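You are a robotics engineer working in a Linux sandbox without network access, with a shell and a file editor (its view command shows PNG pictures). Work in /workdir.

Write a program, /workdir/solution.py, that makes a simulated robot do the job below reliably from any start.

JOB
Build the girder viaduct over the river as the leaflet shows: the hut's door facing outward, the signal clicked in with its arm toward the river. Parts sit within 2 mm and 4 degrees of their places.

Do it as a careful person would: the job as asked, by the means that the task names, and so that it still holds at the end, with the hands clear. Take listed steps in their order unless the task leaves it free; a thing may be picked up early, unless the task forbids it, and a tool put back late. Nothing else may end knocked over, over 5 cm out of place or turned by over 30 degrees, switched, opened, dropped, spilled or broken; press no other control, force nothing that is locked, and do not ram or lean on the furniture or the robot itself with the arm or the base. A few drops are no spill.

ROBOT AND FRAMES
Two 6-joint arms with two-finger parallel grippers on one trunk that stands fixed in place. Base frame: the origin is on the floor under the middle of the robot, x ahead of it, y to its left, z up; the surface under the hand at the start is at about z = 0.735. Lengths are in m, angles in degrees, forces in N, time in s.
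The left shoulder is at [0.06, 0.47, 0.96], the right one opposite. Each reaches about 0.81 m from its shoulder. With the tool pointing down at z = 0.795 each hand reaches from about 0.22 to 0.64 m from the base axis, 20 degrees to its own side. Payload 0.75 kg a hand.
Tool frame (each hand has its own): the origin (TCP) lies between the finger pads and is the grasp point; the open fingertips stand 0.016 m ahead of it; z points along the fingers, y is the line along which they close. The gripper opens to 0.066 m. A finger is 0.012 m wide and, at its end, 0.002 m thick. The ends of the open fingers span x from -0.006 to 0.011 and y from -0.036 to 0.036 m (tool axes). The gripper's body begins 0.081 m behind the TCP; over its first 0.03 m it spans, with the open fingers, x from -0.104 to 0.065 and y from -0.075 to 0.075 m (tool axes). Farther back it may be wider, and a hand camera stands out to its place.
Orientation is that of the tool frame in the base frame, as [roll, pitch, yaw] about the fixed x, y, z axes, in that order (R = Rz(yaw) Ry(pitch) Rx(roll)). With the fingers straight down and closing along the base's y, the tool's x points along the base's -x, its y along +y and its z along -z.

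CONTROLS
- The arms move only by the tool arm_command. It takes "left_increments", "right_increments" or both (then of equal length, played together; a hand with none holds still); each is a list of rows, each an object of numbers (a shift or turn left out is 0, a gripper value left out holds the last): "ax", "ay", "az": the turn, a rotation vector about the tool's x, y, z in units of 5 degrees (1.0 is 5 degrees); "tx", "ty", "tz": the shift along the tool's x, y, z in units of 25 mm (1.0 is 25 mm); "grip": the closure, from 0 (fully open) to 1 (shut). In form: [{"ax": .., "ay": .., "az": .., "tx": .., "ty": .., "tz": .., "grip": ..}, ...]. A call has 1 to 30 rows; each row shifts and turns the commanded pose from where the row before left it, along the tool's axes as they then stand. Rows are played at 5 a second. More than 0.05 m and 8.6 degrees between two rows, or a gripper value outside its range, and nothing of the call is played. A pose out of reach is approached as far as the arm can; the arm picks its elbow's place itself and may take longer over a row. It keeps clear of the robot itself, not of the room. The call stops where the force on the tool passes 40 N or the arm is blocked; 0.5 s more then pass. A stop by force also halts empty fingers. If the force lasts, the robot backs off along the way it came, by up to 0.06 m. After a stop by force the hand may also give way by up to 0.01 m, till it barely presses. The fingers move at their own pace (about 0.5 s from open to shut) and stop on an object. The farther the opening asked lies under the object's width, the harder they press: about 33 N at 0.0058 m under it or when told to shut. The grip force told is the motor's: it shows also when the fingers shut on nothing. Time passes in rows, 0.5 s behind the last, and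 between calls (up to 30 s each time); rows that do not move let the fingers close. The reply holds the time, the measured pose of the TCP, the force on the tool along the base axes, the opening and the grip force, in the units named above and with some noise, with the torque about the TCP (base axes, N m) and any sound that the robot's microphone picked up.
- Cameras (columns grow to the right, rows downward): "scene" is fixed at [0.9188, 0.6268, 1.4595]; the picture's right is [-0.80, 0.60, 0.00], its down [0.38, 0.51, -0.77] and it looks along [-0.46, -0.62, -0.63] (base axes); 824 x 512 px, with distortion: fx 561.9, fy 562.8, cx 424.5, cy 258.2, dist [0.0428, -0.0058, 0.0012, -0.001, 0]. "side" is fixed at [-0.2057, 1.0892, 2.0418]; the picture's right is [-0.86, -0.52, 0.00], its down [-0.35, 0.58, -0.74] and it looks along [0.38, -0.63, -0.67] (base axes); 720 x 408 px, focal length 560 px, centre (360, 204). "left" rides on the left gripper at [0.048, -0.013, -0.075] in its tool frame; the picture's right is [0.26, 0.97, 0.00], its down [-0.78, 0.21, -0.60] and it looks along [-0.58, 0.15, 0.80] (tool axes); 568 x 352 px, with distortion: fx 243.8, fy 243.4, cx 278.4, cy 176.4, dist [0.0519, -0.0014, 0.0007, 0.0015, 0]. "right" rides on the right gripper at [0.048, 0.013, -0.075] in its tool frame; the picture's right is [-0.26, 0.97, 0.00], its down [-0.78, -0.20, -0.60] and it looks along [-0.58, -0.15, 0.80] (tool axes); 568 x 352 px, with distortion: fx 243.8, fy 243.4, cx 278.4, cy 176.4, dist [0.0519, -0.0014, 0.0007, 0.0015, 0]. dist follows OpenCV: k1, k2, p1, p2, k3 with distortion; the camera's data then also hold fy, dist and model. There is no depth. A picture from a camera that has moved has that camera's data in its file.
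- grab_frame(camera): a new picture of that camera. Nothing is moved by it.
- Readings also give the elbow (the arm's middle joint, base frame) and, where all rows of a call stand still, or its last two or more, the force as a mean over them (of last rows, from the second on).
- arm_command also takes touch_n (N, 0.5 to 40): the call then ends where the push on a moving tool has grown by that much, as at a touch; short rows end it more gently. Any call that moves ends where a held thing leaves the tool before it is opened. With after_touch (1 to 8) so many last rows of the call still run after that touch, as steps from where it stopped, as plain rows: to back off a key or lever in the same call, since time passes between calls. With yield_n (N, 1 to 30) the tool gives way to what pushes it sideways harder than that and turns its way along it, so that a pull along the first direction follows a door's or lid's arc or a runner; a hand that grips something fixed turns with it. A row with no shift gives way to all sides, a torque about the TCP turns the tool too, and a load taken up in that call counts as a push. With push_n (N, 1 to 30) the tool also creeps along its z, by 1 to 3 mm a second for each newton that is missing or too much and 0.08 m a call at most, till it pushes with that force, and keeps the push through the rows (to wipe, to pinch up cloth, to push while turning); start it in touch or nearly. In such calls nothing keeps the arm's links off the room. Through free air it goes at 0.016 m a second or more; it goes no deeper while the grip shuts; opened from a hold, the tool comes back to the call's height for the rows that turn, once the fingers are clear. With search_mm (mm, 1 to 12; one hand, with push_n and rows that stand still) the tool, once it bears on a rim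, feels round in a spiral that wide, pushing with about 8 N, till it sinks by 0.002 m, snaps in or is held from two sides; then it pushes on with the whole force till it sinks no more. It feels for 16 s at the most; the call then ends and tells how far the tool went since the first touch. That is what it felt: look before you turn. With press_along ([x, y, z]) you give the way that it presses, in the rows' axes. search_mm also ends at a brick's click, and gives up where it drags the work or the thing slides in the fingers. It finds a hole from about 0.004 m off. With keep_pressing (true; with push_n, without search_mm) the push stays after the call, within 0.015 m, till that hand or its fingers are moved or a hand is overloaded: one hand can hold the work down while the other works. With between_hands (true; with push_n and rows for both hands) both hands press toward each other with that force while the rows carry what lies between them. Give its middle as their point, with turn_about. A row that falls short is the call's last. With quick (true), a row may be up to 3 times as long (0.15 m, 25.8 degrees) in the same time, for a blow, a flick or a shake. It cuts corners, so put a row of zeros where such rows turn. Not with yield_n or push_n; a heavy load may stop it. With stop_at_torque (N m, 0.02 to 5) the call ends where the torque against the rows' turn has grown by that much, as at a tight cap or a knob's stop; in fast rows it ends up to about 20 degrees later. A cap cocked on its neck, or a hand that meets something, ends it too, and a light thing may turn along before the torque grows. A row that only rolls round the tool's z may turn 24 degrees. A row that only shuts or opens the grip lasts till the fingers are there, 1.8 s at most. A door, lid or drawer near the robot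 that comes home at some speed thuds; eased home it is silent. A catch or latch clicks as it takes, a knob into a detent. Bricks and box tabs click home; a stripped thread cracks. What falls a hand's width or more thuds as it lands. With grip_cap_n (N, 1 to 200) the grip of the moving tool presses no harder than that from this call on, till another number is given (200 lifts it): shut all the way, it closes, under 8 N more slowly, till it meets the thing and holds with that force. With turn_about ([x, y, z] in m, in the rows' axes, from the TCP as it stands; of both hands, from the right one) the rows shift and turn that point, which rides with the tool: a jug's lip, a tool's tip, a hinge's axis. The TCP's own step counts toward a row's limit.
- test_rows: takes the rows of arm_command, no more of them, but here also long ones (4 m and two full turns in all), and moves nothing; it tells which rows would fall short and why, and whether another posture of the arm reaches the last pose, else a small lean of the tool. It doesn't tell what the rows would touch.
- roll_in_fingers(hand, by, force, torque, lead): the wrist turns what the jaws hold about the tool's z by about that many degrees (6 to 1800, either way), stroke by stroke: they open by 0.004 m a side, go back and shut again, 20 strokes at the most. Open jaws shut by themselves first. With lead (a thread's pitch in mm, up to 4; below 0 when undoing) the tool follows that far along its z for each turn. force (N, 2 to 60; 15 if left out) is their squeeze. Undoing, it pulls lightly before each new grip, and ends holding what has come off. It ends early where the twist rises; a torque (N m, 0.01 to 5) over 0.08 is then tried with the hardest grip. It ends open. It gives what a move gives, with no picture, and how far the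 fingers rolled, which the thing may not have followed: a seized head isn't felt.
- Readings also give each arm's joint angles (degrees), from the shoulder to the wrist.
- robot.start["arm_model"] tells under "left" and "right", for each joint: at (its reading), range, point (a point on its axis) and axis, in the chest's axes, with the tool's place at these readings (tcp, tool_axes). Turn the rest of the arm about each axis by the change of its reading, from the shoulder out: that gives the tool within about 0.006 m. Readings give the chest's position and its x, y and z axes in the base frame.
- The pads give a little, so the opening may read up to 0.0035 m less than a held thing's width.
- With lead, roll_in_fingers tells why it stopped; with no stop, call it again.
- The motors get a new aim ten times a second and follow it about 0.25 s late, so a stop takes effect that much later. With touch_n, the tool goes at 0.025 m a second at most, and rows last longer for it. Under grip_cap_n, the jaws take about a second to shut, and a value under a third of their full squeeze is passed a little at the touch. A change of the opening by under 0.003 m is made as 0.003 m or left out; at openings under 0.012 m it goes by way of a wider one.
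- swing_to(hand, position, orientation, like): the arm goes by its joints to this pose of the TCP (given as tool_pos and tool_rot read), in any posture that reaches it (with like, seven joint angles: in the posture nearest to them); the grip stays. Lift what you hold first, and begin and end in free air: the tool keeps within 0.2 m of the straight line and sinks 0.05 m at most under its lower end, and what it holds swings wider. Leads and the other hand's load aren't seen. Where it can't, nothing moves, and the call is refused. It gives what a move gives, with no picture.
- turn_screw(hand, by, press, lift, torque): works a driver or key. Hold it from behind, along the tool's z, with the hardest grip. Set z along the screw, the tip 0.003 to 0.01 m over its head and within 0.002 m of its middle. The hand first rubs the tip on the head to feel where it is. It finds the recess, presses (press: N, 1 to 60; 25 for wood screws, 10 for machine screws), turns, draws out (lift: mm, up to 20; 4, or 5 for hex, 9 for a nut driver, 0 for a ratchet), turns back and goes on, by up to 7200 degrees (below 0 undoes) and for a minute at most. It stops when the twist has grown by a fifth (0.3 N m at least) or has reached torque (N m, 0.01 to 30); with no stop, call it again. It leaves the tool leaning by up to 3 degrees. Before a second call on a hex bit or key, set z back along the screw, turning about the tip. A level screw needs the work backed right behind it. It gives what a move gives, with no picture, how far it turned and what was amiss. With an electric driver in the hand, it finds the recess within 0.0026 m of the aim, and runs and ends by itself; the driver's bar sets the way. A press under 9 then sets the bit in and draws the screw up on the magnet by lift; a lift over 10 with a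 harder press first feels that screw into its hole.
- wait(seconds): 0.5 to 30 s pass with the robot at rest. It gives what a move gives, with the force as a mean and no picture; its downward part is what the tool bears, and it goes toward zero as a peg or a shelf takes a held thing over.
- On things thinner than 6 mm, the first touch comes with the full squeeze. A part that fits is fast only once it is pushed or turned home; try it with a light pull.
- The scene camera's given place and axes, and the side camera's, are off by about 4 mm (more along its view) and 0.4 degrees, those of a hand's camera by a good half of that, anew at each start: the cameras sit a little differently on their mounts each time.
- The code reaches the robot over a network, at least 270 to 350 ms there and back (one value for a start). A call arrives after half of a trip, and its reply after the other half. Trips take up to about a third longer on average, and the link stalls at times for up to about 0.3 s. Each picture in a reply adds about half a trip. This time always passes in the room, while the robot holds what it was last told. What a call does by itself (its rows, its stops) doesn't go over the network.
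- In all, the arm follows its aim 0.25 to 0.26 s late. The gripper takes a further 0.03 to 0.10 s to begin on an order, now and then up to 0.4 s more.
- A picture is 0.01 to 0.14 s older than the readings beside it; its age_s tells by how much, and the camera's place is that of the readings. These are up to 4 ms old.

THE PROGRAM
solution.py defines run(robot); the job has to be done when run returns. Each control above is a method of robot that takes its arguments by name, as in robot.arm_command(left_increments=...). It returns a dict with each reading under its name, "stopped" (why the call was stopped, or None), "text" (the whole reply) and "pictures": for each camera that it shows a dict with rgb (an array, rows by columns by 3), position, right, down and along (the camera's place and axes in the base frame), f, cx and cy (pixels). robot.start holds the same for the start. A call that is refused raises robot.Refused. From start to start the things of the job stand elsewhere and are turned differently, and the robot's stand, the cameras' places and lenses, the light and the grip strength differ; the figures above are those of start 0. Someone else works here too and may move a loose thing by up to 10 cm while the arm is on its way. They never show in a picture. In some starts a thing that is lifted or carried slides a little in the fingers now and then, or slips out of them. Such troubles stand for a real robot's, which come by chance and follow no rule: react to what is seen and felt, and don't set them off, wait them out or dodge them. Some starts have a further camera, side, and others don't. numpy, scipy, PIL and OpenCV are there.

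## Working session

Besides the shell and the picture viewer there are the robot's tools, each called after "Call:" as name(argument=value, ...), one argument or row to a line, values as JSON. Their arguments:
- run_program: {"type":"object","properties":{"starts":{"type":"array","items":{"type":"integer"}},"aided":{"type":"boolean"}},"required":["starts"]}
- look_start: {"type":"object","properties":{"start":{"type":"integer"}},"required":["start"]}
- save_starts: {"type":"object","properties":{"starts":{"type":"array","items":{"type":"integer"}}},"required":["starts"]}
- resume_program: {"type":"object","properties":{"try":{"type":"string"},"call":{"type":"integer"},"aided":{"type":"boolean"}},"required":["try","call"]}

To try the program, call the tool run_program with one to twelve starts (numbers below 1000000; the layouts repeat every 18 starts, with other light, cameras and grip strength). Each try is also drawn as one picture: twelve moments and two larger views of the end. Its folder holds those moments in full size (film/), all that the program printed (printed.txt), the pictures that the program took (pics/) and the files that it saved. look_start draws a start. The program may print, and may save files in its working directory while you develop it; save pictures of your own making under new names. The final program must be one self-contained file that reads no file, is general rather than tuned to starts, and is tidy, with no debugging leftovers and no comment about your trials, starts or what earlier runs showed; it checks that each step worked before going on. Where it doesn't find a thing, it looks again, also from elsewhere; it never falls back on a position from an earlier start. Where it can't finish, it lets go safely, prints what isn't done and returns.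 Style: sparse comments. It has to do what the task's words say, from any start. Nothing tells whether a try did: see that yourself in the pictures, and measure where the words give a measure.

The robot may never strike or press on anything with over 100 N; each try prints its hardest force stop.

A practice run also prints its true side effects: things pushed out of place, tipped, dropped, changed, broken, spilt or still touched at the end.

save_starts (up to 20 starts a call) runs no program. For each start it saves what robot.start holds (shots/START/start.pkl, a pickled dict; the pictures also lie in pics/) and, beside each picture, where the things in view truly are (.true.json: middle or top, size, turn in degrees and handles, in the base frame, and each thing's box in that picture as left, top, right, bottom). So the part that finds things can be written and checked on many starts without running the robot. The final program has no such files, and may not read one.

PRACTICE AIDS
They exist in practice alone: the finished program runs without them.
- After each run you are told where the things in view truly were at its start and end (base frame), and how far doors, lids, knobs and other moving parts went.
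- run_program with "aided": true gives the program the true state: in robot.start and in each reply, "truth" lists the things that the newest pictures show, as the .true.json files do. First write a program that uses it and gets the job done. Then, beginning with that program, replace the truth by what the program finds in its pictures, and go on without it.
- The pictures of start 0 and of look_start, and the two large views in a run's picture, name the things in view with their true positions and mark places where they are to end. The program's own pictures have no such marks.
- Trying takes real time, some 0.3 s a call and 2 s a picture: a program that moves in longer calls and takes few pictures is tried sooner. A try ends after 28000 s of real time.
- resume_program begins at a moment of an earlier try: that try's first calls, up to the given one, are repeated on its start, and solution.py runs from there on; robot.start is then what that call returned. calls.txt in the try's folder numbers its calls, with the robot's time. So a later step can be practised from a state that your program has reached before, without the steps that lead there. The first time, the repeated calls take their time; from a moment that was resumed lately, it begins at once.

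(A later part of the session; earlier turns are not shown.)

```bash
cd /workdir && wc -l src/*.py dev/*.py exp/*.py && ls runs | tail -30
```

```text
    91 src/a_math.py
    23 src/b_tones.py
   144 src/c_solids.py
   188 src/d_parts.py
   191 src/e_view.py
   106 src/f_arm.py
   213 src/g_world.py
    81 src/h_space.py
   165 src/i_rig.py
   277 src/j_find.py
   157 src/k_plan.py
   113 src/l_skills.py
    61 src/m_main.py
    91 dev/ba.py
    10 dev/build.py
    58 dev/cad.py
    25 dev/det.py
    41 dev/dry.py
    62 dev/hooks.py
    14 dev/inc.py
    15 dev/kin.py
    49 dev/lib.py
   104 dev/mini.py
    10 dev/mont.py
    18 dev/ortho.py
    63 dev/sfm.py
    19 dev/show.py
    14 dev/tq.py
    28 exp/e1.py
    18 exp/e2.py
    44 exp/e3.py
    26 exp/e4.py
    37 exp/e5.py
    42 exp/e6.py
    53 exp/e7.py
    53 exp/e8.py
  2704 total
002_start8
003_start8
004_start8
005_start8
006_start8
007_start8
008_start8
009_start0
010_start0
010_start1
010_start11
010_start3
010_start6
010_start7
011_start0
011_start3
011_start8
012_start3
013_start3
014_start3
015_start3
016_start3
017_start3
018_start3
```

```bash
cd /workdir && cat src/a_math.py src/b_tones.py src/c_solids.py src/d_parts.py
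```

```text
"""Builds the girder viaduct. Lengths are in mm and angles in radians, unless a name says otherwise."""
import itertools

import cv2
import numpy as np
from scipy.optimize import linprog, nnls
from scipy.spatial import ConvexHull
from scipy.spatial.transform import Rotation

DEG = np.pi / 180
UP = np.array([0.0, 0.0, 1.0])
HANDS = ("left", "right")


# ---------------------------------------------------------------- rigid motions

def unit(v):
    return v / (np.linalg.norm(v, axis=-1, keepdims=True) + 1e-12)


def rot(axis, angle):
    """Rotation matrices about the x (0), y (1) or z (2) axis."""
    angle = np.asarray(angle, float)
    R = np.zeros(angle.shape + (3, 3))
    i, j = (axis + 1) % 3, (axis + 2) % 3
    R[..., axis, axis] = 1
    R[..., i, i] = R[..., j, j] = np.cos(angle)
    R[..., j, i] = np.sin(angle)
    R[..., i, j] = -R[..., j, i]
    return R


def expm(w):
    return Rotation.from_rotvec(w).as_matrix()


def logm(R):
    return Rotation.from_matrix(R).as_rotvec()


def frame(R=None, p=(0, 0, 0)):
    R = np.eye(3) if R is None else np.asarray(R)
    p = np.asarray(p, float)
    T = np.zeros(np.broadcast_shapes(R.shape[:-2], p.shape[:-1]) + (4, 4))
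    T[..., :3, :3], T[..., :3, 3], T[..., 3, 3] = R, p, 1
    return T


def inv(T):
    R = np.swapaxes(T[..., :3, :3], -1, -2)
    return frame(R, -(R @ T[..., :3, 3:])[..., 0])


def apply(T, points):
    return points @ np.swapaxes(T[..., :3, :3], -1, -2) + T[..., None, :3, 3]


def shifted(T, d):
    T = T.copy()
    T[..., :3, 3] += d
    return T


def nudged(T, d):
    """T shifted by d[:3] and turned about its own origin by d[3:], both in the outer frame."""
    return frame(expm(d[3:]) @ T[:3, :3], T[:3, 3] + d[:3])


def offset(A, B):
    """The d for which nudged(A, d) is B."""
    return np.r_[B[:3, 3] - A[:3, 3], logm(B[:3, :3] @ A[:3, :3].T)]


def carry(r):
    """Turns a nudge at one point into the same motion at a point r further on."""
    A = np.eye(6)
    A[:3, 3:] = np.cross(np.eye(3), r).T
    return A


def twice(R):
    return np.kron(np.eye(2), R)


def spread(mm, deg):
    return np.diag(np.r_[np.broadcast_to(mm, 3), np.broadcast_to(deg, 3) * DEG] ** 2)


def squared(R):
    u, _, v = np.linalg.svd(R)
    return u @ v


# ---------------------------------------------------------------- materials

COLOURS = {  # as they look from above, beside a mat of this grey
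    "mat": (128, 133, 140), "wood": (140, 110, 77), "card": (200, 198, 188), "grass": (118, 138, 77),
    "bush": (93, 121, 74), "water": (75, 114, 125), "plaster": (204, 201, 193), "mud": (66, 59, 56),
    "stone": (150, 143, 118), "cap": (180, 175, 158), "red": (175, 84, 66), "blue": (108, 124, 137),
    "ballast": (104, 102, 98), "sleeper": (64, 54, 50), "rail": (150, 145, 135), "iron": (62, 66, 70),
    "black": (42, 41, 40), "brick": (150, 86, 68), "slate": (70, 74, 75), "door": (72, 104, 78),
    "white": (220, 218, 214), "finger": (62, 62, 62), "table": (196, 176, 132),
}
MATERIALS = list(COLOURS)
SIDE_SHADE = -0.7


def tone_of(rgb):
    """Log brightness, redness and blueness: differences of these hardly depend on the light."""
    r, g, b = np.moveaxis(np.log(np.maximum(rgb, 0) + np.float32(10)), -1, 0)
    return np.stack([0.3 * r + 0.5 * g + 0.2 * b, r - g, b - g], -1)


TONES = tone_of(np.array(list(COLOURS.values()), float))


# ---------------------------------------------------------------- solid models

CORNERS = np.array(list(itertools.product((0, 1), repeat=3)))
FACES = np.array([(0, 1, 3, 2), (4, 6, 7, 5), (0, 4, 5, 1), (2, 3, 7, 6), (0, 2, 6, 4), (1, 5, 7, 3)])
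EDGES = np.array([(a, a | bit) for bit in (4, 2, 1) for a in range(8) if not a & bit])


def box(x, y, z):
    """Corners of a box; a plain number stands for a width centred on 0."""
    spans = [sorted(s) if np.ndim(s) else (-s / 2, s / 2) for s in (x, y, z)]
    return np.array([[spans[k][c[k]] for k in range(3)] for c in CORNERS], float)


def loft(x0, y0, z0, x1, y1, z1):
    """A solid between two level rectangles."""
    v = box(x0, y0, (z0, z0))
    v[1::2] = box(x1, y1, (z1, z1))[1::2]
    return v


def about(centre, width):
    return centre - width / 2, centre + width / 2


def planes_of(solids):
    quads = solids[:, FACES]
    n = unit(np.cross(quads[:, :, 2] - quads[:, :, 0], quads[:, :, 3] - quads[:, :, 1]))
    middle = quads.mean(2)
    n *= np.sign(((middle - solids.mean(1)[:, None]) * n).sum(-1))[..., None]
    return n, (n * middle).sum(-1)


class Model:
    """A union of six-faced convex solids, each given as (corners, material[, has edges worth tracking])."""

    def __init__(self, pieces, step=1.5):
        self.solids = np.array([p[0] for p in pieces])
        self.material = np.array([MATERIALS.index(p[1]) for p in pieces])
        self.normals, self.offsets = planes_of(self.solids)
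        self.low, self.high = self.solids.min((0, 1)), self.solids.max((0, 1))
        self.middle = (self.low + self.high) / 2
        self.radius = np.linalg.norm(self.high - self.middle)
        self.step = step
        self.sample_edges([len(p) < 3 or p[2] for p in pieces])
        self.sample_faces()

    def inside(self, points):
        """The material at each point, or -1."""
        out = np.full(len(points), -1)
        for n, d, m in zip(self.normals, self.offsets, self.material):
            out[(points @ n.T < d).all(1)] = m
        return out

    def sample_edges(self, tracked):
        rows = []
        for s in np.nonzero(tracked)[0]:
            for a, b in EDGES:
                length = np.linalg.norm(self.solids[s, a] - self.solids[s, b])
                count = int(length / self.step) if length > 2.4 else 0
                rows += [(s, a, b, (k + 0.5) / count, k, min(k + 0.5, count - k - 0.5) * length / count)
                         for k in range(count)]
        rows = np.array(rows, float).reshape(-1, 6)
        s, a, b = rows[:, :3].astype(int).T
        A, B = self.solids[s, a], self.solids[s, b]
        points, along = A + (B - A) * rows[:, 3:4], unit(B - A)
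        u = unit(np.cross(along, np.eye(3)[np.abs(along).argmin(1)]))
        turn = (np.arange(24) + 0.5) * np.pi / 12
        ring = u[:, None] * np.cos(turn)[:, None] + np.cross(along, u)[:, None] * np.sin(turn)[:, None]
        around = self.inside((points[:, None] + 0.1 * ring).reshape(-1, 3)).reshape(-1, 24)
        filled = (around >= 0).sum(1)
        mixed = np.where(around < 0, 99, around).min(1) != around.max(1)
        keep = (filled > 0) & (filled < 24) & (mixed | (np.abs(filled - 12) > 1))
        key = np.round(points / (0.6 * self.step)) @ (1, 1e3, 1e6) + np.abs(along).argmax(1) / 4
        keep = np.nonzero(keep)[0]
        keep = np.sort(keep[np.unique(key[keep], return_index=True)[1]])
        self.source = rows[keep]
        self.points, self.along = points[keep], along[keep]
        self.rank, self.to_end = rows[keep, 4].astype(int), rows[keep, 5]
        self.line = np.unique(rows[keep, :3] @ (64, 8, 1), return_inverse=True)[1]

    def sample_faces(self):
        rng = np.random.default_rng(0)
        quads = self.solids[:, FACES].reshape(-1, 4, 3)
        area = np.linalg.norm(np.cross(quads[:, 2] - quads[:, 0], quads[:, 3] - quads[:, 1]), axis=1)
        face = rng.choice(len(quads), 2500, p=area / area.sum())
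        q, (a, b) = quads[face], rng.random((2, 2500, 1))
        points = (q[:, 0] * (1 - a) + q[:, 1] * a) * (1 - b) + (q[:, 3] * (1 - a) + q[:, 2] * a) * b
        normal = self.normals.reshape(-1, 3)[face]
        outer = np.nonzero(self.inside(points + 0.1 * normal) < 0)[0][:900]
        self.skin, self.skin_normal = points[outer], normal[outer]
        self.skin_material = self.material[face[outer] // 6]


class Stage:
    """Posed models as one camera sees them, perhaps added to another stage; casts rays through pixels."""

    def __init__(self, view, posed, backdrop=None):
        self.view = view
        world = inv(view.pose)
        rows = []
        for model, T in posed:
            T = world @ T
            normals = model.normals @ T[:3, :3].T
            rows.append((apply(T, model.solids), normals, model.offsets + normals @ T[:3, 3], model.material))
        solids, normals, offsets, material = map(np.concatenate, zip(*rows))
        z = solids[..., 2:]
        near = z.min((1, 2)) < 1
        xy = solids[..., :2] / np.maximum(z, 1e-3)
        low, high = xy.min(1), xy.max(1)
        low[near], high[near] = -9, 9
        keep = (z.max((1, 2)) > 1) & (low < 1.5).all(1) & (high > -1.5).all(1)
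        self.tables = [np.float32(table[keep]) for table in (low, high, normals, offsets, material)]
        if backdrop:
            self.tables = [np.concatenate(pair) for pair in zip(self.tables, backdrop.tables)]
        self.low, self.high, self.normals, self.offsets, material = self.tables
        self.material = np.r_[material, -1].astype(int)

    def cast(self, pixels):
        """For each pixel the depth, the solid and the face that it shows (solid -1: none)."""
        rays = self.view.rays(pixels).astype(np.float32)
        x, y = rays[:, :1], rays[:, 1:2]
        some = np.nonzero(((self.high >= rays[:, :2].min(0, initial=9)) & (self.low <= rays[:, :2].max(0, initial=-9))).all(1))[0]
        low, high = self.low[some].T, self.high[some].T
        i, s = np.nonzero((x >= low[0]) & (x <= high[0]) & (y >= low[1]) & (y <= high[1]))
        s = some[s]
        slope = np.einsum("nfk,nk->nf", self.normals[s], rays[i]) + np.float32(1e-9)
        t = self.offsets[s] / slope
        entry = np.where(slope < 0, t, -1e9)
        face = entry.argmax(1)
        entry = entry[np.arange(len(s)), face]
        hit = np.nonzero((entry < np.where(slope > 0, t, 1e9).min(1)) & (entry > 1))[0]
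        hit = hit[np.argsort(-entry[hit])]
        depth, solid, side = np.full(len(rays), 1e5), np.full(len(rays), -1), np.zeros(len(rays), int)
        depth[i[hit]], solid[i[hit]], side[i[hit]] = entry[hit], s[hit], face[hit]
        return depth, solid, side

    def tones(self, solid, side):
        """The expected tone of these faces, lit from above; zero where nothing is modelled."""
        tone = TONES[self.material[solid]].copy()
        if len(self.normals):
            tone[:, 0] += SIDE_SHADE * (1 - np.maximum(self.normals[solid, side] @ self.view.pose[2, :3], 0))
        return tone * (solid >= 0)[:, None]


# ---------------------------------------------------------------- the kit

MAT, TABLE = 744.0, 735.0
SIDES = (-1, 1)
GAUGE = 14  # girders, slots and pin holes lie this far from the middle line
POCKETS = {  # middle, rim height and size, in the river scene's frame
    "hut": ((-158, -47, 36), (30.5, 20.5)), "near abutment": ((-158, 0, 36), (38.5, 52.5)),
    "tall pier": ((-62, 0, 10), (22.5, 46.5)), "low pier": ((62, 0, 26), (22.5, 46.5)),
    "signal": ((158, -47, 36), (14.5, 14.5)), "far abutment": ((158, 0, 36), (38.5, 52.5)),
}
POCKET_DEPTH = 6
HOLDER = (-240, -65, 0)  # the signal's, on the board


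def river_scene():
    profile = [(-186, 36), (-128, 36), (-92, 10), (14, 10), (42, 26), (90, 26), (128, 36), (186, 36)]
    pieces = [(box(372, 124, (0, 4)), "black")]
    for (x0, z0), (x1, z1) in zip(profile, profile[1:]):
        skin, y = "water" if z0 == z1 == 10 else "grass", -62
        for (u, v, _), (length, width) in POCKETS.values():
            if x0 < u < x1:
                xs, ys = about(u, length), about(v, width)
                pieces += [(box((x0, x1), (y, ys[0]), (4, z0)), skin), (box((x0, xs[0]), ys, (4, z0)), skin),
                           (box((xs[1], x1), ys, (4, z0)), skin),
                           (box(xs, ys, (3, z0 - POCKET_DEPTH + 0.1)), "mud" if skin == "water" else "plaster")]
                y = ys[1]
        rest = box((x0, x1), (y, 62), (4, z0))
        rest[5::2, 2] = z1
        pieces.append((rest, skin))
    for x, y, z, r in ((-166, 52, 36, 6.5), (-112, 50, 24, 6), (-120, -47, 30, 5), (30, -50, 19, 5.5),
                       (108, 52, 31, 7), (150, 50, 36, 6.5)):
        pieces.append((loft(about(x, 2.2 * r), about(y, 2.2 * r), z - 3, about(x, 1.3 * r), about(y, 1.3 * r), z + 1.5 * r),
                       "bush", False))
    return pieces


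def rim(x, y, length, width, height):
    return [piece for s in SIDES for piece in (
        (box(about(x, length + 7), about(y + s * (width / 2 + 1.75), 3.5), (0, height)), "wood"),
        (box(about(x + s * (length / 2 + 1.75), 3.5), about(y, width), (0, height)), "wood"))]


def baseboard():
    """The mat with its holders and cleats, in the river scene's frame."""
    pieces = [(box(760, (-205, 315), (TABLE - MAT, -1)), "wood"), (box(752, (-201, 311), (-1, 0)), "mat")]
    for x, length in ((-140, 87), (0, 122), (140, 87)):
        pieces += rim(x, -160, length + 2.4, 10.4, 4) + rim(x, -112, length + 2.4, 10.4, 4)
    for s in SIDES:
        pieces += [(box(224, about(s * 66.5, 8), (0, 5)), "wood"), (box(about(s * 190.5, 8), 68, (0, 5)), "wood")]
    return pieces + rim(*HOLDER[:2], 16.4, 16.4, 6)


def leaflet():
    return [(loft(420, (116, 119), 0, 420, (281, 284), 246), "card"),
            (loft(330, (119, 290), 0, 330, (281, 290), 240), "card")]


def pier(height):
    seat = height - 6
    pieces = [(box(21.8, 45.8, (0, 9)), "stone"), (loft(20.6, 44.6, 9, 18.4, 42.4, seat - 5), "stone"),
              (box(28, 52, (seat - 5, seat)), "cap"), (box(28, 19, (seat, height)), "cap")]
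    for s in SIDES:
        pieces += [(box(28, (s * 18.5, s * 26), (seat, height)), "cap"),
                   (box(1.2, about(s * GAUGE, 9), (seat, height - 1)), "cap")]
    return pieces


def abutment():
    """Its step faces along x."""
    pieces = [(box(38, 52, (0, 40)), "stone"), (box((-19, 7), 52, (40, 66)), "stone"), (box((7, 19), 19, (40, 46)), "stone")]
    for s in SIDES:
        pieces += [(box((7, 19), (s * 18.5, s * 26), (40, 46)), "stone"), (box((-19, 7), (s * 21, s * 26), (66, 72)), "cap"),
                   (box(about(4 * s - 6, 3), 30, (66, 67.3)), "sleeper"),
                   (box((-19, 7), about(s * 8.75, 1), (67.3, 69.5)), "rail", False)]
    return pieces


def girder(length, paint):
    return [(box(length, 8, (0, 20)), paint), (box(2.8, 2.8, (20, 26)), paint)]


def deck(length, sleepers):
    pieces = [(box(length, 40, (0, 6)), "ballast")]
    for s in SIDES:
        pieces += [(box(length, (s * 20, s * 22), (0, 12)), "iron"), (box(4.8, about(s * GAUGE, 4.8), (-0.05, 6.05)), "black"),
                   (box(length, about(s * 8.75, 1), (7.2, 9.5)), "rail", False)]
    return pieces + [(box(about(8.0 * (k - (sleepers - 1) / 2), 3), 30, (6, 7.2)), "sleeper") for k in range(sleepers)]


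def hut():
    """Its door faces along -y."""
    return [(box(30, 20, (0, 30)), "brick"), (loft(32, 22, 30, 32, 0.05, 38), "slate"),
            (box(about(10, 4), about(3, 4), (33, 43)), "brick"), (box((-11, -2), (-10.3, -10), (6, 27.5)), "door"),
            (box((2.7, 12.3), (-10.3, -10), (15, 26.4)), "white"), (box((3.9, 11.1), (-10.4, -10), (16.2, 25.2)), "slate", False)]


def signal():
    """Its arm points along -x."""
    return [(box(14, 14, (0, 20.5)), "black"), (loft(5, 5, 20.5, 3.6, 3.6, 108), "white"),
            (loft(3.2, 3.2, 108, 0.2, 0.2, 118), "black"), (box((-22.3, 7), (-3.5, -2), (96, 102)), "red"),
            (box((-18.2, -15), (-3.6, -1.9), (95.9, 102.1)), "white")]


def finger(side):
    """One finger of a shut gripper, in the tool's frame."""
    def section(z):
        t = (16 - z) / 58
        return -1.6 - 21.6 * t, 8.4 + 11.6 * t, (side * 6.24 * t, side * (3.5 + 17 * t))

    tip, fork, waist, root = (section(z) for z in (16, -6, -42, -54))
    solids = [loft(fork[:2], fork[2], -6, tip[:2], tip[2], 16),
              loft((waist[0], -13.7), waist[2], -42, (fork[0], 3.1), fork[2], -6),
              loft((10, waist[1]), waist[2], -42, (3.1, fork[1]), fork[2], -6),
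              loft((root[0], -19), root[2], -54, (waist[0], -13.7), waist[2], -42),
              loft((15, 29), (side * 6, side * 25), -50, (10, 21.5), (side * 5.5, side * 21.5), -41),
              box((19, 29), (side * 6.5, side * 25.5), (-58, -50)), box((-28, 22), (side * 7, side * 26), (-81, -54))]
    return [(solid, "finger", k < 3) for k, solid in enumerate(solids)]


def palm(side):
    """The gripper behind its fingers, in the tool's frame: rail, motor, camera and camera bracket."""
    return [(solid, "finger", False) for solid in (
        box((-28, 22), 152, (-105, -81)), box((-26, 26), 50, (-222, -105)),
        box((43, 66), about(-13 * side, 24), (-97, -69)), loft((-98, -26), 46, -150, (-105, -66), 46, -94))]


def link(length, thickness):
    return Model([(box((-25, length + 25), thickness, thickness), "finger", False)])


MODELS = {kind: Model(pieces) for kind, pieces in {
    "river scene": river_scene(), "tall pier": pier(72), "low pier": pier(56), "abutment": abutment(),
    "long girder": girder(122, "red"), "short girder": girder(87, "blue"), "long deck": deck(123, 14),
    "short deck": deck(87, 10), "hut": hut(), "signal": signal()}.items()}
MODELS.update(board=Model(baseboard(), 3), leaflet=Model(leaflet(), 5))
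KIT = {"tall pier": 1, "low pier": 1, "abutment": 2, "long girder": 2, "short girder": 4, "long deck": 1,
       "short deck": 2, "hut": 1, "signal": 1}
TWINS = {kind: frame(rot(2, [0] if kind in ("abutment", "hut", "signal") else [0, np.pi])) for kind in KIT}
HOLDS = {  # the axis along which the fingers close, the width there, and the points to pinch
    "abutment": [(1, 52, [(-6, 0, 56), (-6, 0, 44), (-8, 0, 30), (8, 0, 33), (0, 0, 16)]),
                 (0, 26, [(-6, y, 56) for y in (-13, 0, 13)]), (0, 38, [(0, y, z) for y in (-15, 15) for z in (16, 30)])],
    "hut": [(0, 30, [(0, 0, 21), (0, 0, 10)]), (1, 20, [(x, 0, z) for x in (-7, 0, 7) for z in (10, 21)])],
    "signal": [(axis, 14, [(0, 0, 13.5)]) for axis in (0, 1)] + [(axis, 4.5, [(0, 0, z) for z in (34, 58, 82)]) for axis in (0, 1)],
}
for name, top in (("tall pier", 72), ("low pier", 56)):
    HOLDS[name] = [(0, 28, [(0, 0, top - 7)]), (1, 52, [(0, 0, top - 6.5)]), (1, 43.8, [(0, 0, 18)]),
                   (0, 19.5, [(0, y, z) for y in (-11, 11) for z in (18, top - 26)])]
for name, xs in (("long", (-50, -36, -24, -12, 0, 12, 24, 36, 50)), ("short", (-33, -22, -11, 0, 11, 22, 33))):
    HOLDS[name + " girder"] = [(1, 8, [(x, 0, 11) for x in xs]), (2, 20, [(x, 0, 10) for x in xs if abs(x) > 20])]
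    HOLDS[name + " deck"] = [(1, 44, [(x, 0, 5.5) for x in xs])]
LEAFLET = [(kind, frame(rot(2, turn * DEG), place)) for kind, place, turn in [
    ("tall pier", (-62, 0, 4), 0), ("low pier", (62, 0, 20), 0), ("abutment", (-158, 0, 30), 0), ("abutment", (158, 0, 30), 180),
    *[("long girder", (0, v, 70), 0) for v in (GAUGE, -GAUGE)],
    *[("short girder", (u, v, 70), 0) for u in (-106.8, 106.8) for v in (GAUGE, -GAUGE)],
    ("long deck", (0, 0, 90), 0), ("short deck", (-106.8, 0, 90), 0), ("short deck", (106.8, 0, 90), 0),
    ("hut", (-158, -47, 30), 0), ("signal", (158, -47, 30), 0)]]
FINGERS = {s: Model(finger(s)) for s in SIDES}
PALMS = {"left": Model(palm(1)), "right": Model(palm(-1))}
UPPER_ARM, FOREARM = link(306, 70), link(300, 56)
COLUMN = Model([(box(150, 150, (-130, 40)), "finger", False)])


def filling(model):
    points = np.random.default_rng(0).uniform(model.low, model.high, (6000, 3))
    return points[model.inside(points) >= 0]


def resting_poses(kind):
    """The ways in which a part can lie, upright first, each with its centre over the origin and its angle of tipping."""
    centre = FILLING[kind].mean(0)
    corners = MODELS[kind].solids[MODELS[kind].material != MATERIALS.index("black") if "deck" in kind else ...].reshape(-1, 3)
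    rests, downs = [], []
    for down in sorted(ConvexHull(corners).equations[:, :3], key=lambda n: n[2]):
        R = Rotation.align_vectors([-UP], [down])[0].as_matrix()
        points = (corners - centre) @ R.T
        height = -points[:, 2].min()
        sole = ConvexHull(points[points[:, 2] < 0.05 - height, :2], qhull_options="QJ")
        tipping = np.arctan2(-sole.equations[:, 2].max(), height)
        if tipping > 3 * DEG and all(down @ known < 0.99 for known in downs):
            downs += list(TWINS[kind][:, :3, :3] @ down)
            rests.append((frame(R, height * UP - R @ centre), tipping))
    return rests


FILLING = {kind: filling(MODELS[kind]) for kind in KIT}
RESTS = {kind: resting_poses(kind) for kind in KIT}
```

```bash
cd /workdir && cat src/e_view.py src/f_arm.py
```

```text
# ---------------------------------------------------------------- pictures and edges

BINS = 8
CHANNELS = np.array([[0.3, 0.5, 0.2], [0.9, -0.9, 0.0], [-0.3, -0.3, 0.6]], np.float32)


def given_pose(picture):
    return frame(squared(np.c_[picture["right"], picture["down"], picture["along"]]),
                 np.array(picture["position"]) * 1000)


class View:
    """An undistorted picture with the pose of its camera."""

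    def __init__(self, picture, pose=None):
        rgb = np.asarray(picture["rgb"])
        self.pose = given_pose(picture) if pose is None else pose
        self.f = picture["f"]
        self.centre = np.array([picture["cx"], picture["cy"]]) - 0.5
        self.size = np.array(rgb.shape[1::-1])
        given = np.array([[self.f, 0, self.centre[0]], [0, picture.get("fy", self.f), self.centre[1]], [0, 0, 1]])
        ideal = given.copy()
        ideal[1, 1] = self.f
        u, v = cv2.initUndistortRectifyMap(given, np.array(picture.get("dist", np.zeros(5)), float), None, ideal,
                                           tuple(map(int, self.size)), cv2.CV_32FC1)
        self.rgb = cv2.remap(rgb.astype(np.float32), u, v, cv2.INTER_CUBIC, borderMode=cv2.BORDER_REPLICATE)
        self.valid = (u > 3) & (u < self.size[0] - 4) & (v > 4) & (v < self.size[1] - 4)
        self.grain = np.median(np.linalg.norm((self.rgb[::4, 2::2] - self.rgb[::4, :-2:2]) @ CHANNELS.T, axis=2))
        self.distances, self.maps = None, {}

    def rays(self, pixels):
        return np.c_[(pixels - self.centre) / self.f, np.ones(len(pixels))]

    def project(self, points):
        local = (points - self.pose[:3, 3]) @ self.pose[:3, :3]
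        depth = local[..., 2]
        return local[..., :2] / np.maximum(depth, 1e-3)[..., None] * self.f + self.centre, depth

    def index(self, pixels):
        """Rows and columns of these pixels, kept within the picture."""
        return (np.clip(pixels[..., 1] + 0.5, 0, self.size[1] - 1).astype(int),
                np.clip(pixels[..., 0] + 0.5, 0, self.size[0] - 1).astype(int))

    def shows(self, pixels):
        return self.valid[self.index(pixels)]

    def colours(self, pixels):
        flat = pixels.reshape(len(pixels), -1, 2).astype(np.float32)
        return cv2.remap(self.rgb, flat, None, cv2.INTER_LINEAR,
                         borderMode=cv2.BORDER_REPLICATE).reshape(pixels.shape[:-1] + (3,))

    def edge_map(self, width):
        """For each direction, how near each pixel is to an edge, less what clutter gives by chance."""
        if self.distances is None:
            smooth = cv2.GaussianBlur(self.rgb, (0, 0), 0.7) @ CHANNELS.T
            gain = 110 / (cv2.GaussianBlur(smooth[..., 0], (0, 0), 2) + 25)[..., None]
            gx, gy = (cv2.Sobel(smooth, cv2.CV_32F, *d) * gain for d in ((1, 0), (0, 1)))
            angle = 0.5 * np.arctan2(2 * (gx * gy).sum(2), (gx * gx - gy * gy).sum(2))
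            size = np.sqrt((gx * gx + gy * gy).sum(2))
            edge = cv2.Canny((size * np.cos(angle)).astype(np.int16), (size * np.sin(angle)).astype(np.int16),
                             20, 42, L2gradient=True) > 0
            edge &= self.valid
            turn = angle / np.pi * BINS
            self.distances = np.array([8 * cv2.distanceTransform(
                (~(edge & (np.abs((turn - k + BINS / 2) % BINS - BINS / 2) < 0.95))).astype(np.uint8), cv2.DIST_L2, 3)
                for k in range(BINS)]).clip(0, 255).astype(np.uint8)
        if width not in self.maps:
            near = np.float32(100 * np.exp(-0.5 * (np.arange(256) / 8 / width) ** 2))[self.distances]
            span = int(6 * width + 9)
            self.maps[width] = np.array([np.rint(m - 0.7 * cv2.blur(m, (span, span))) for m in near], np.int8) * self.valid
        return self.maps[width]


class Edges:
    """The points on a posed model's edges that a view should show."""

    def __init__(self, stage, model, T, gap=3.5):
        view = self.view = stage.view
        X = apply(T, model.points)
        pixel, depth = view.project(X)
        tangent = view.project(X + 0.05 * model.along @ T[:3, :3].T)[0] - pixel
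        scale = np.linalg.norm(tangent, axis=1) / 0.05 + 1e-6
        stride = np.ceil(gap / (scale * model.step)).astype(int)
        k = np.nonzero((depth > 20) & view.shows(pixel) & (model.rank % stride == stride // 2)
                       & (model.to_end * scale > 1.2))[0]
        normal = unit(tangent[k] @ [[0, 1], [-1, 0]])
        taps = pixel[k] + np.array([0, -0.9, 0.9, -2.4, 2.4])[:, None, None] * normal
        hit, solid, side = stage.cast(taps.reshape(-1, 2))
        hit, tones = hit.reshape(5, -1), stage.tones(solid, side).reshape(5, -1, 3)
        known = solid.reshape(5, -1) >= 0
        clear = (hit[0] > depth[k] - 0.4) & (hit[1:].min(0) > depth[k] * 0.955 - 2)
        clean = (np.abs(tones[1] - tones[3]).max(1) < 0.03) & (np.abs(tones[2] - tones[4]).max(1) < 0.03)
        face = np.where(solid >= 0, solid * 6 + side, -1).reshape(5, -1)
        crease = (face[1] != face[2])
        ok = clear & crease
        k = self.index = k[ok]
        self.points, self.pixel, self.normal, self.depth = X[k], pixel[k], normal[ok], depth[k]
        self.line = model.line[k]
        self.step = (tones[2] - tones[1])[ok]
        self.known = (known[1] & known[2])[ok]
        self.clean = clean[ok]
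        self.contrast = np.where(self.known, np.clip(np.linalg.norm(self.step * (1, 2, 2), axis=1) / 0.3, 0.3, 1), 0.7)
        self.bin = np.round(np.arctan2(self.normal[:, 1], self.normal[:, 0]) / np.pi * BINS).astype(int) % BINS
        slope = np.c_[self.normal, -(self.normal * (self.pixel - view.centre)).sum(1) / view.f]
        pull = slope * (view.f / self.depth)[:, None] @ view.pose[:3, :3].T
        self.jacobian = np.c_[pull, np.cross(self.points - T[:3, 3], pull)]

    def __len__(self):
        return len(self.index)

    def measure(self, reach):
        """Finds up to three likely edges across each point: their offsets in pixels, and their credit."""
        self.found, self.credit = np.zeros((2, len(self), 3))
        if not len(self):
            return self
        s = np.arange(-reach - 2, reach + 2.1, 0.5)
        across = self.pixel[:, None] + s[:, None] * self.normal[:, None]
        tangent = self.normal[:, None] @ [[0, 1], [-1, 0]]
        profile = sum(self.view.colours(across + a * tangent) for a in (-1.2, 0, 1.2)) / 3
        slope = (profile[:, 3:-1] + 0.7 * profile[:, 4:] - profile[:, 1:-3] - 0.7 * profile[:, :-4]) @ CHANNELS.T
        size = np.linalg.norm(slope, axis=2)
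        before, at, after = size[:, 1:-3], size[:, 2:-2], size[:, 3:-1]
        where = s[4:-4] + 0.25 * (before - after) / np.minimum(before + after - 2 * at, -1e-6)
        tone = tone_of(profile)
        step = tone[:, 7:-1] - tone[:, 1:-7]
        strength = (at / np.hypot(0.05 * (profile[:, 4:-4].mean(2) + 25), 2.2 * self.view.grain)) ** 3
        wanted = 0.8 * self.step[:, None]
        slack = np.array([0.25, 0.06, 0.07]) + 0.45 * np.abs(wanted) + 0.1 * np.abs(step[..., :1])
        agree = np.where(self.known[:, None], np.exp(-0.3 * (((step - wanted) / slack) ** 2).sum(2)), 0.6)
        credit = (at >= before) * (at > after) * strength / (1 + strength) * (0.08 + 0.92 * agree)
        credit *= self.view.shows(across[:, 4:-4])
        best = np.argsort(-credit, 1)[:, :3]
        self.credit = np.take_along_axis(credit, best, 1)
        self.found = np.take_along_axis(where, best, 1) * (self.credit > 0)
        return self

    def match(self, shift, width):
        """Weight and mean offset of the found edges, given how far each point is thought to have moved."""
        odds = self.credit * np.exp(-0.5 * ((self.found - shift[:, None]) / width) ** 2)
        total = odds.sum(1)
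        return total / (total + 0.15), (odds * self.found).sum(1) / (total + 1e-12)

    def information(self, shift, width):
        """Weights for a least-squares fit; the points of one edge share their errors."""
        weight, target = self.match(shift, width)
        count = np.bincount(self.line, weight, 1)[self.line]
        shared = 0.12 ** 2 + (0.08 * self.view.f / self.depth) ** 2 + np.where(self.clean, 0, 0.3 ** 2)
        return weight / (0.3 * width ** 2 + 0.05 + 0.5 * count * shared), target

    def support(self, shift=None, width=0.8):
        """The share of the expected edges that is there."""
        weight = self.match(np.zeros(len(self)) if shift is None else shift, width)[0]
        return weight @ self.contrast / (self.contrast.sum() + 2)


def sweep(groups, origin, cov, rng, count=700):
    """Random search for the nudge about origin that best lays edge points on the pictures' edges."""
    root = np.linalg.cholesky(cov + 1e-12 * np.eye(6))
    sets, wander = [], []
    for e in groups:
        if len(e):
            k = rng.permutation(len(e))[:max(8, int(330 * len(e) / sum(map(len, groups))))]
            arm = e.points[k] - origin
            moved = e.points[k] + 0.01 * (root.T[:, None, :3] + np.cross(root.T[:, None, 3:], arm))
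            slope = ((e.view.project(moved)[0] - e.pixel[k]) / 0.01).reshape(6, -1).astype(np.float32)
            sets.append((e, k, slope))
            wander.append(slope)
    wander = np.concatenate(wander, 1)
    metric = 2 * wander @ wander.T / wander.shape[1]
    mass = sum(e.contrast[k].sum() for e, k, _ in sets)
    tries = rng.standard_normal((3 * count, 6)) * 1.2
    tries[0] = 0
    widths = [w for w in (6, 6, 3, 3) if np.trace(metric) > 1.5 * w * w] + [1.5, 1.5, 1.5]
    for n, width in enumerate(widths):
        score = -0.002 * (tries ** 2).sum(1)
        for e, k, slope in sets:
            rows, cols = e.view.index(e.pixel[k].astype(np.float32) + (tries.astype(np.float32) @ slope).reshape(len(tries), -1, 2))
            score += e.view.edge_map(width)[e.bin[k], rows, cols] @ e.contrast[k] / (100 * mass)
        order = np.argsort(-score)[:250]
        peaks = [order[0]]
        for i in order:
            d = tries[peaks] - tries[i]
            if len(peaks) < 14 and np.einsum("ni,ij,nj->n", d, metric, d).min() > (0.9 * width) ** 2:
                peaks.append(i)
        if n == len(widths) - 1:
            return tries[peaks] @ root.T, score[peaks]
        jitter = np.linalg.cholesky(np.linalg.inv(1.5 * np.eye(6) + metric / (0.55 * width) ** 2))
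        parents = np.array(peaks)[(rng.random(count) ** 2 * len(peaks)).astype(int)]
        tries = np.r_[tries[peaks], tries[parents] + rng.standard_normal((count, 6)) @ jitter.T * rng.uniform(0.3, 1.2, (count, 1))]


# ---------------------------------------------------------------- arms

ELBOW, FORE, REACH = np.array([60.0, 0.0, 300.0]), 300.0, 199.7  # shoulder to elbow, to wrist, to the TCP
UPPER = np.linalg.norm(ELBOW)
KINK = np.arctan2(ELBOW[0], ELBOW[2])
LOWEST = np.array([-100, -60, 14, -150, 15, -171]) * DEG  # clear of the stops and of the singular postures
HIGHEST = np.array([100, 68.5, 152, 150, 122, 171]) * DEG
OPEN = 66.0
TIP = 16.0
STICTION = np.array([0.15, 0.7, 0.3, 0.3, 0.3, 0.3]) * DEG  # how far a joint trails its command
SAG = np.array([0, -0.35, 0, 0, 0, 0]) * DEG


def chain(q):
    """Frames of the upper arm, the forearm, the wrist and the tool, seen from the shoulder."""
    upper = rot(2, q[..., 0]) @ rot(1, q[..., 1])
    fore = upper @ rot(1, q[..., 2] - np.pi / 2)
    wrist = fore @ rot(0, q[..., 3])
    tool = wrist @ rot(1, q[..., 4]) @ rot(0, q[..., 5]) @ rot(1, np.pi / 2)
    elbow = upper @ ELBOW
    centre = elbow + FORE * fore[..., 0]
    return (frame(upper @ rot(1, KINK - np.pi / 2)), frame(fore, elbow), frame(wrist, centre),
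            frame(tool, centre + REACH * tool[..., 2]))


def forward(q):
    return chain(q)[3]


def inverse(T):
    """Joint angles for tool poses seen from the shoulder; beyond its reach the elbow comes out straight."""
    w = T[..., :3, 3] - REACH * T[..., :3, 2]
    d = np.clip(np.linalg.norm(w, axis=-1), 20, UPPER + FORE - 1e-6)
    waist = np.arctan2(w[..., 1], w[..., 0])
    lean = np.arctan2(np.hypot(w[..., 0], w[..., 1]), w[..., 2])
    shoulder = lean - np.arccos((UPPER ** 2 + d * d - FORE ** 2) / (2 * UPPER * d)) - KINK
    elbow = np.pi + KINK - np.arccos((UPPER ** 2 + FORE ** 2 - d * d) / (2 * UPPER * FORE))
    M = np.swapaxes(rot(2, waist) @ rot(1, shoulder + elbow - np.pi / 2), -1, -2) @ T[..., :3, :3] @ rot(1, -np.pi / 2)
    return np.stack([waist, shoulder, elbow, np.arctan2(M[..., 1, 0], -M[..., 2, 0]),
                     np.arccos(np.clip(M[..., 0, 0], -1, 1)), np.arctan2(M[..., 0, 1], M[..., 0, 2])], -1)


def leeway(q):
    """How far the joints are from the ends of their useful ranges; the elbow counts from 12 degrees short of straight."""
    low = np.maximum(LOWEST, [-9, -9, KINK + 12 * DEG, -9, -9, -9])
    return np.minimum(q - low, HIGHEST - q).min(-1)


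class Rigid:
    """An estimated pose: in the base frame, or in the tool frame of the arm that carries it."""

    def __init__(self, local=None, arm=None):
        self.local, self.arm, self.slot = local, arm, None

    @property
    def pose(self):
        return self.arm.pose() @ self.local if self.arm else self.local


class Arm:
    """What an arm's motors read, what they were told, and how the true arm differs from that."""

    def __init__(self, hand, start):
        self.hand = hand
        self.shoulder = 1000 * (np.array(start["chest position"]) + start["arm_model"][hand]["point"][1])
        self.base = Rigid(frame(None, self.shoulder))
        self.bias, self.slack = np.zeros((2, 6))
        self.slot = self.held = None
        self.read(start)
        self.aim = self.arrival = self.joints  # arrival: as the last move ended, before the joints crept on
        self.drag = np.zeros(6)  # the friction that each joint has taken up, from -1 to 1
        self.mount = inv(shifted(forward(self.joints), self.shoulder)) @ given_pose(start["pictures"][hand])
        self.camera = Rigid(self.mount, self)

    def read(self, reply):
        if self.hand in reply.get("pictures", ()) and self.slot:
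            told = given_pose(reply["pictures"][self.hand]) @ inv(self.mount)
            self.joints = inverse(shifted(told, -self.shoulder))
        if self.hand + "_tool_rot" not in reply:
            return
        R = Rotation.from_euler("xyz", reply[self.hand + "_tool_rot"], degrees=True).as_matrix()
        self.joints = inverse(frame(R, 1000 * np.array(reply[self.hand + "_tool_pos"]) - self.shoulder))
        self.width = 1000 * reply[self.hand + "_width"]
        self.force = np.array(reply[self.hand + "_contact_force"])

    def frames(self, q=None):
        return [self.base.local @ T for T in chain((self.joints if q is None else q) + self.bias + self.slack)]

    def pose(self, q=None):
        return self.frames(q)[3]

    def solve(self, T):
        return inverse(inv(self.base.local) @ T) - self.bias - self.slack

    def jacobian(self):
        upper, fore, wrist, tool = self.frames()
        axes = np.array([self.base.local[:3, 2], upper[:3, 1], fore[:3, 1], fore[:3, 0], wrist[:3, 1], tool[:3, 2]])
        pivots = np.array([T[:3, 3] for T in (upper, upper, fore, wrist, wrist, wrist)])
        return np.r_[np.cross(axes, tool[:3, 3] - pivots).T, axes.T]

    def solids(self, own_view=False):
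        upper, fore, _, tool = self.frames()
        posed = [(FINGERS[s], tool @ frame(None, (0, s * self.width / 2, 0))) for s in SIDES]
        return posed if own_view else posed + [(PALMS[self.hand], tool), (FOREARM, fore), (UPPER_ARM, upper)]
```

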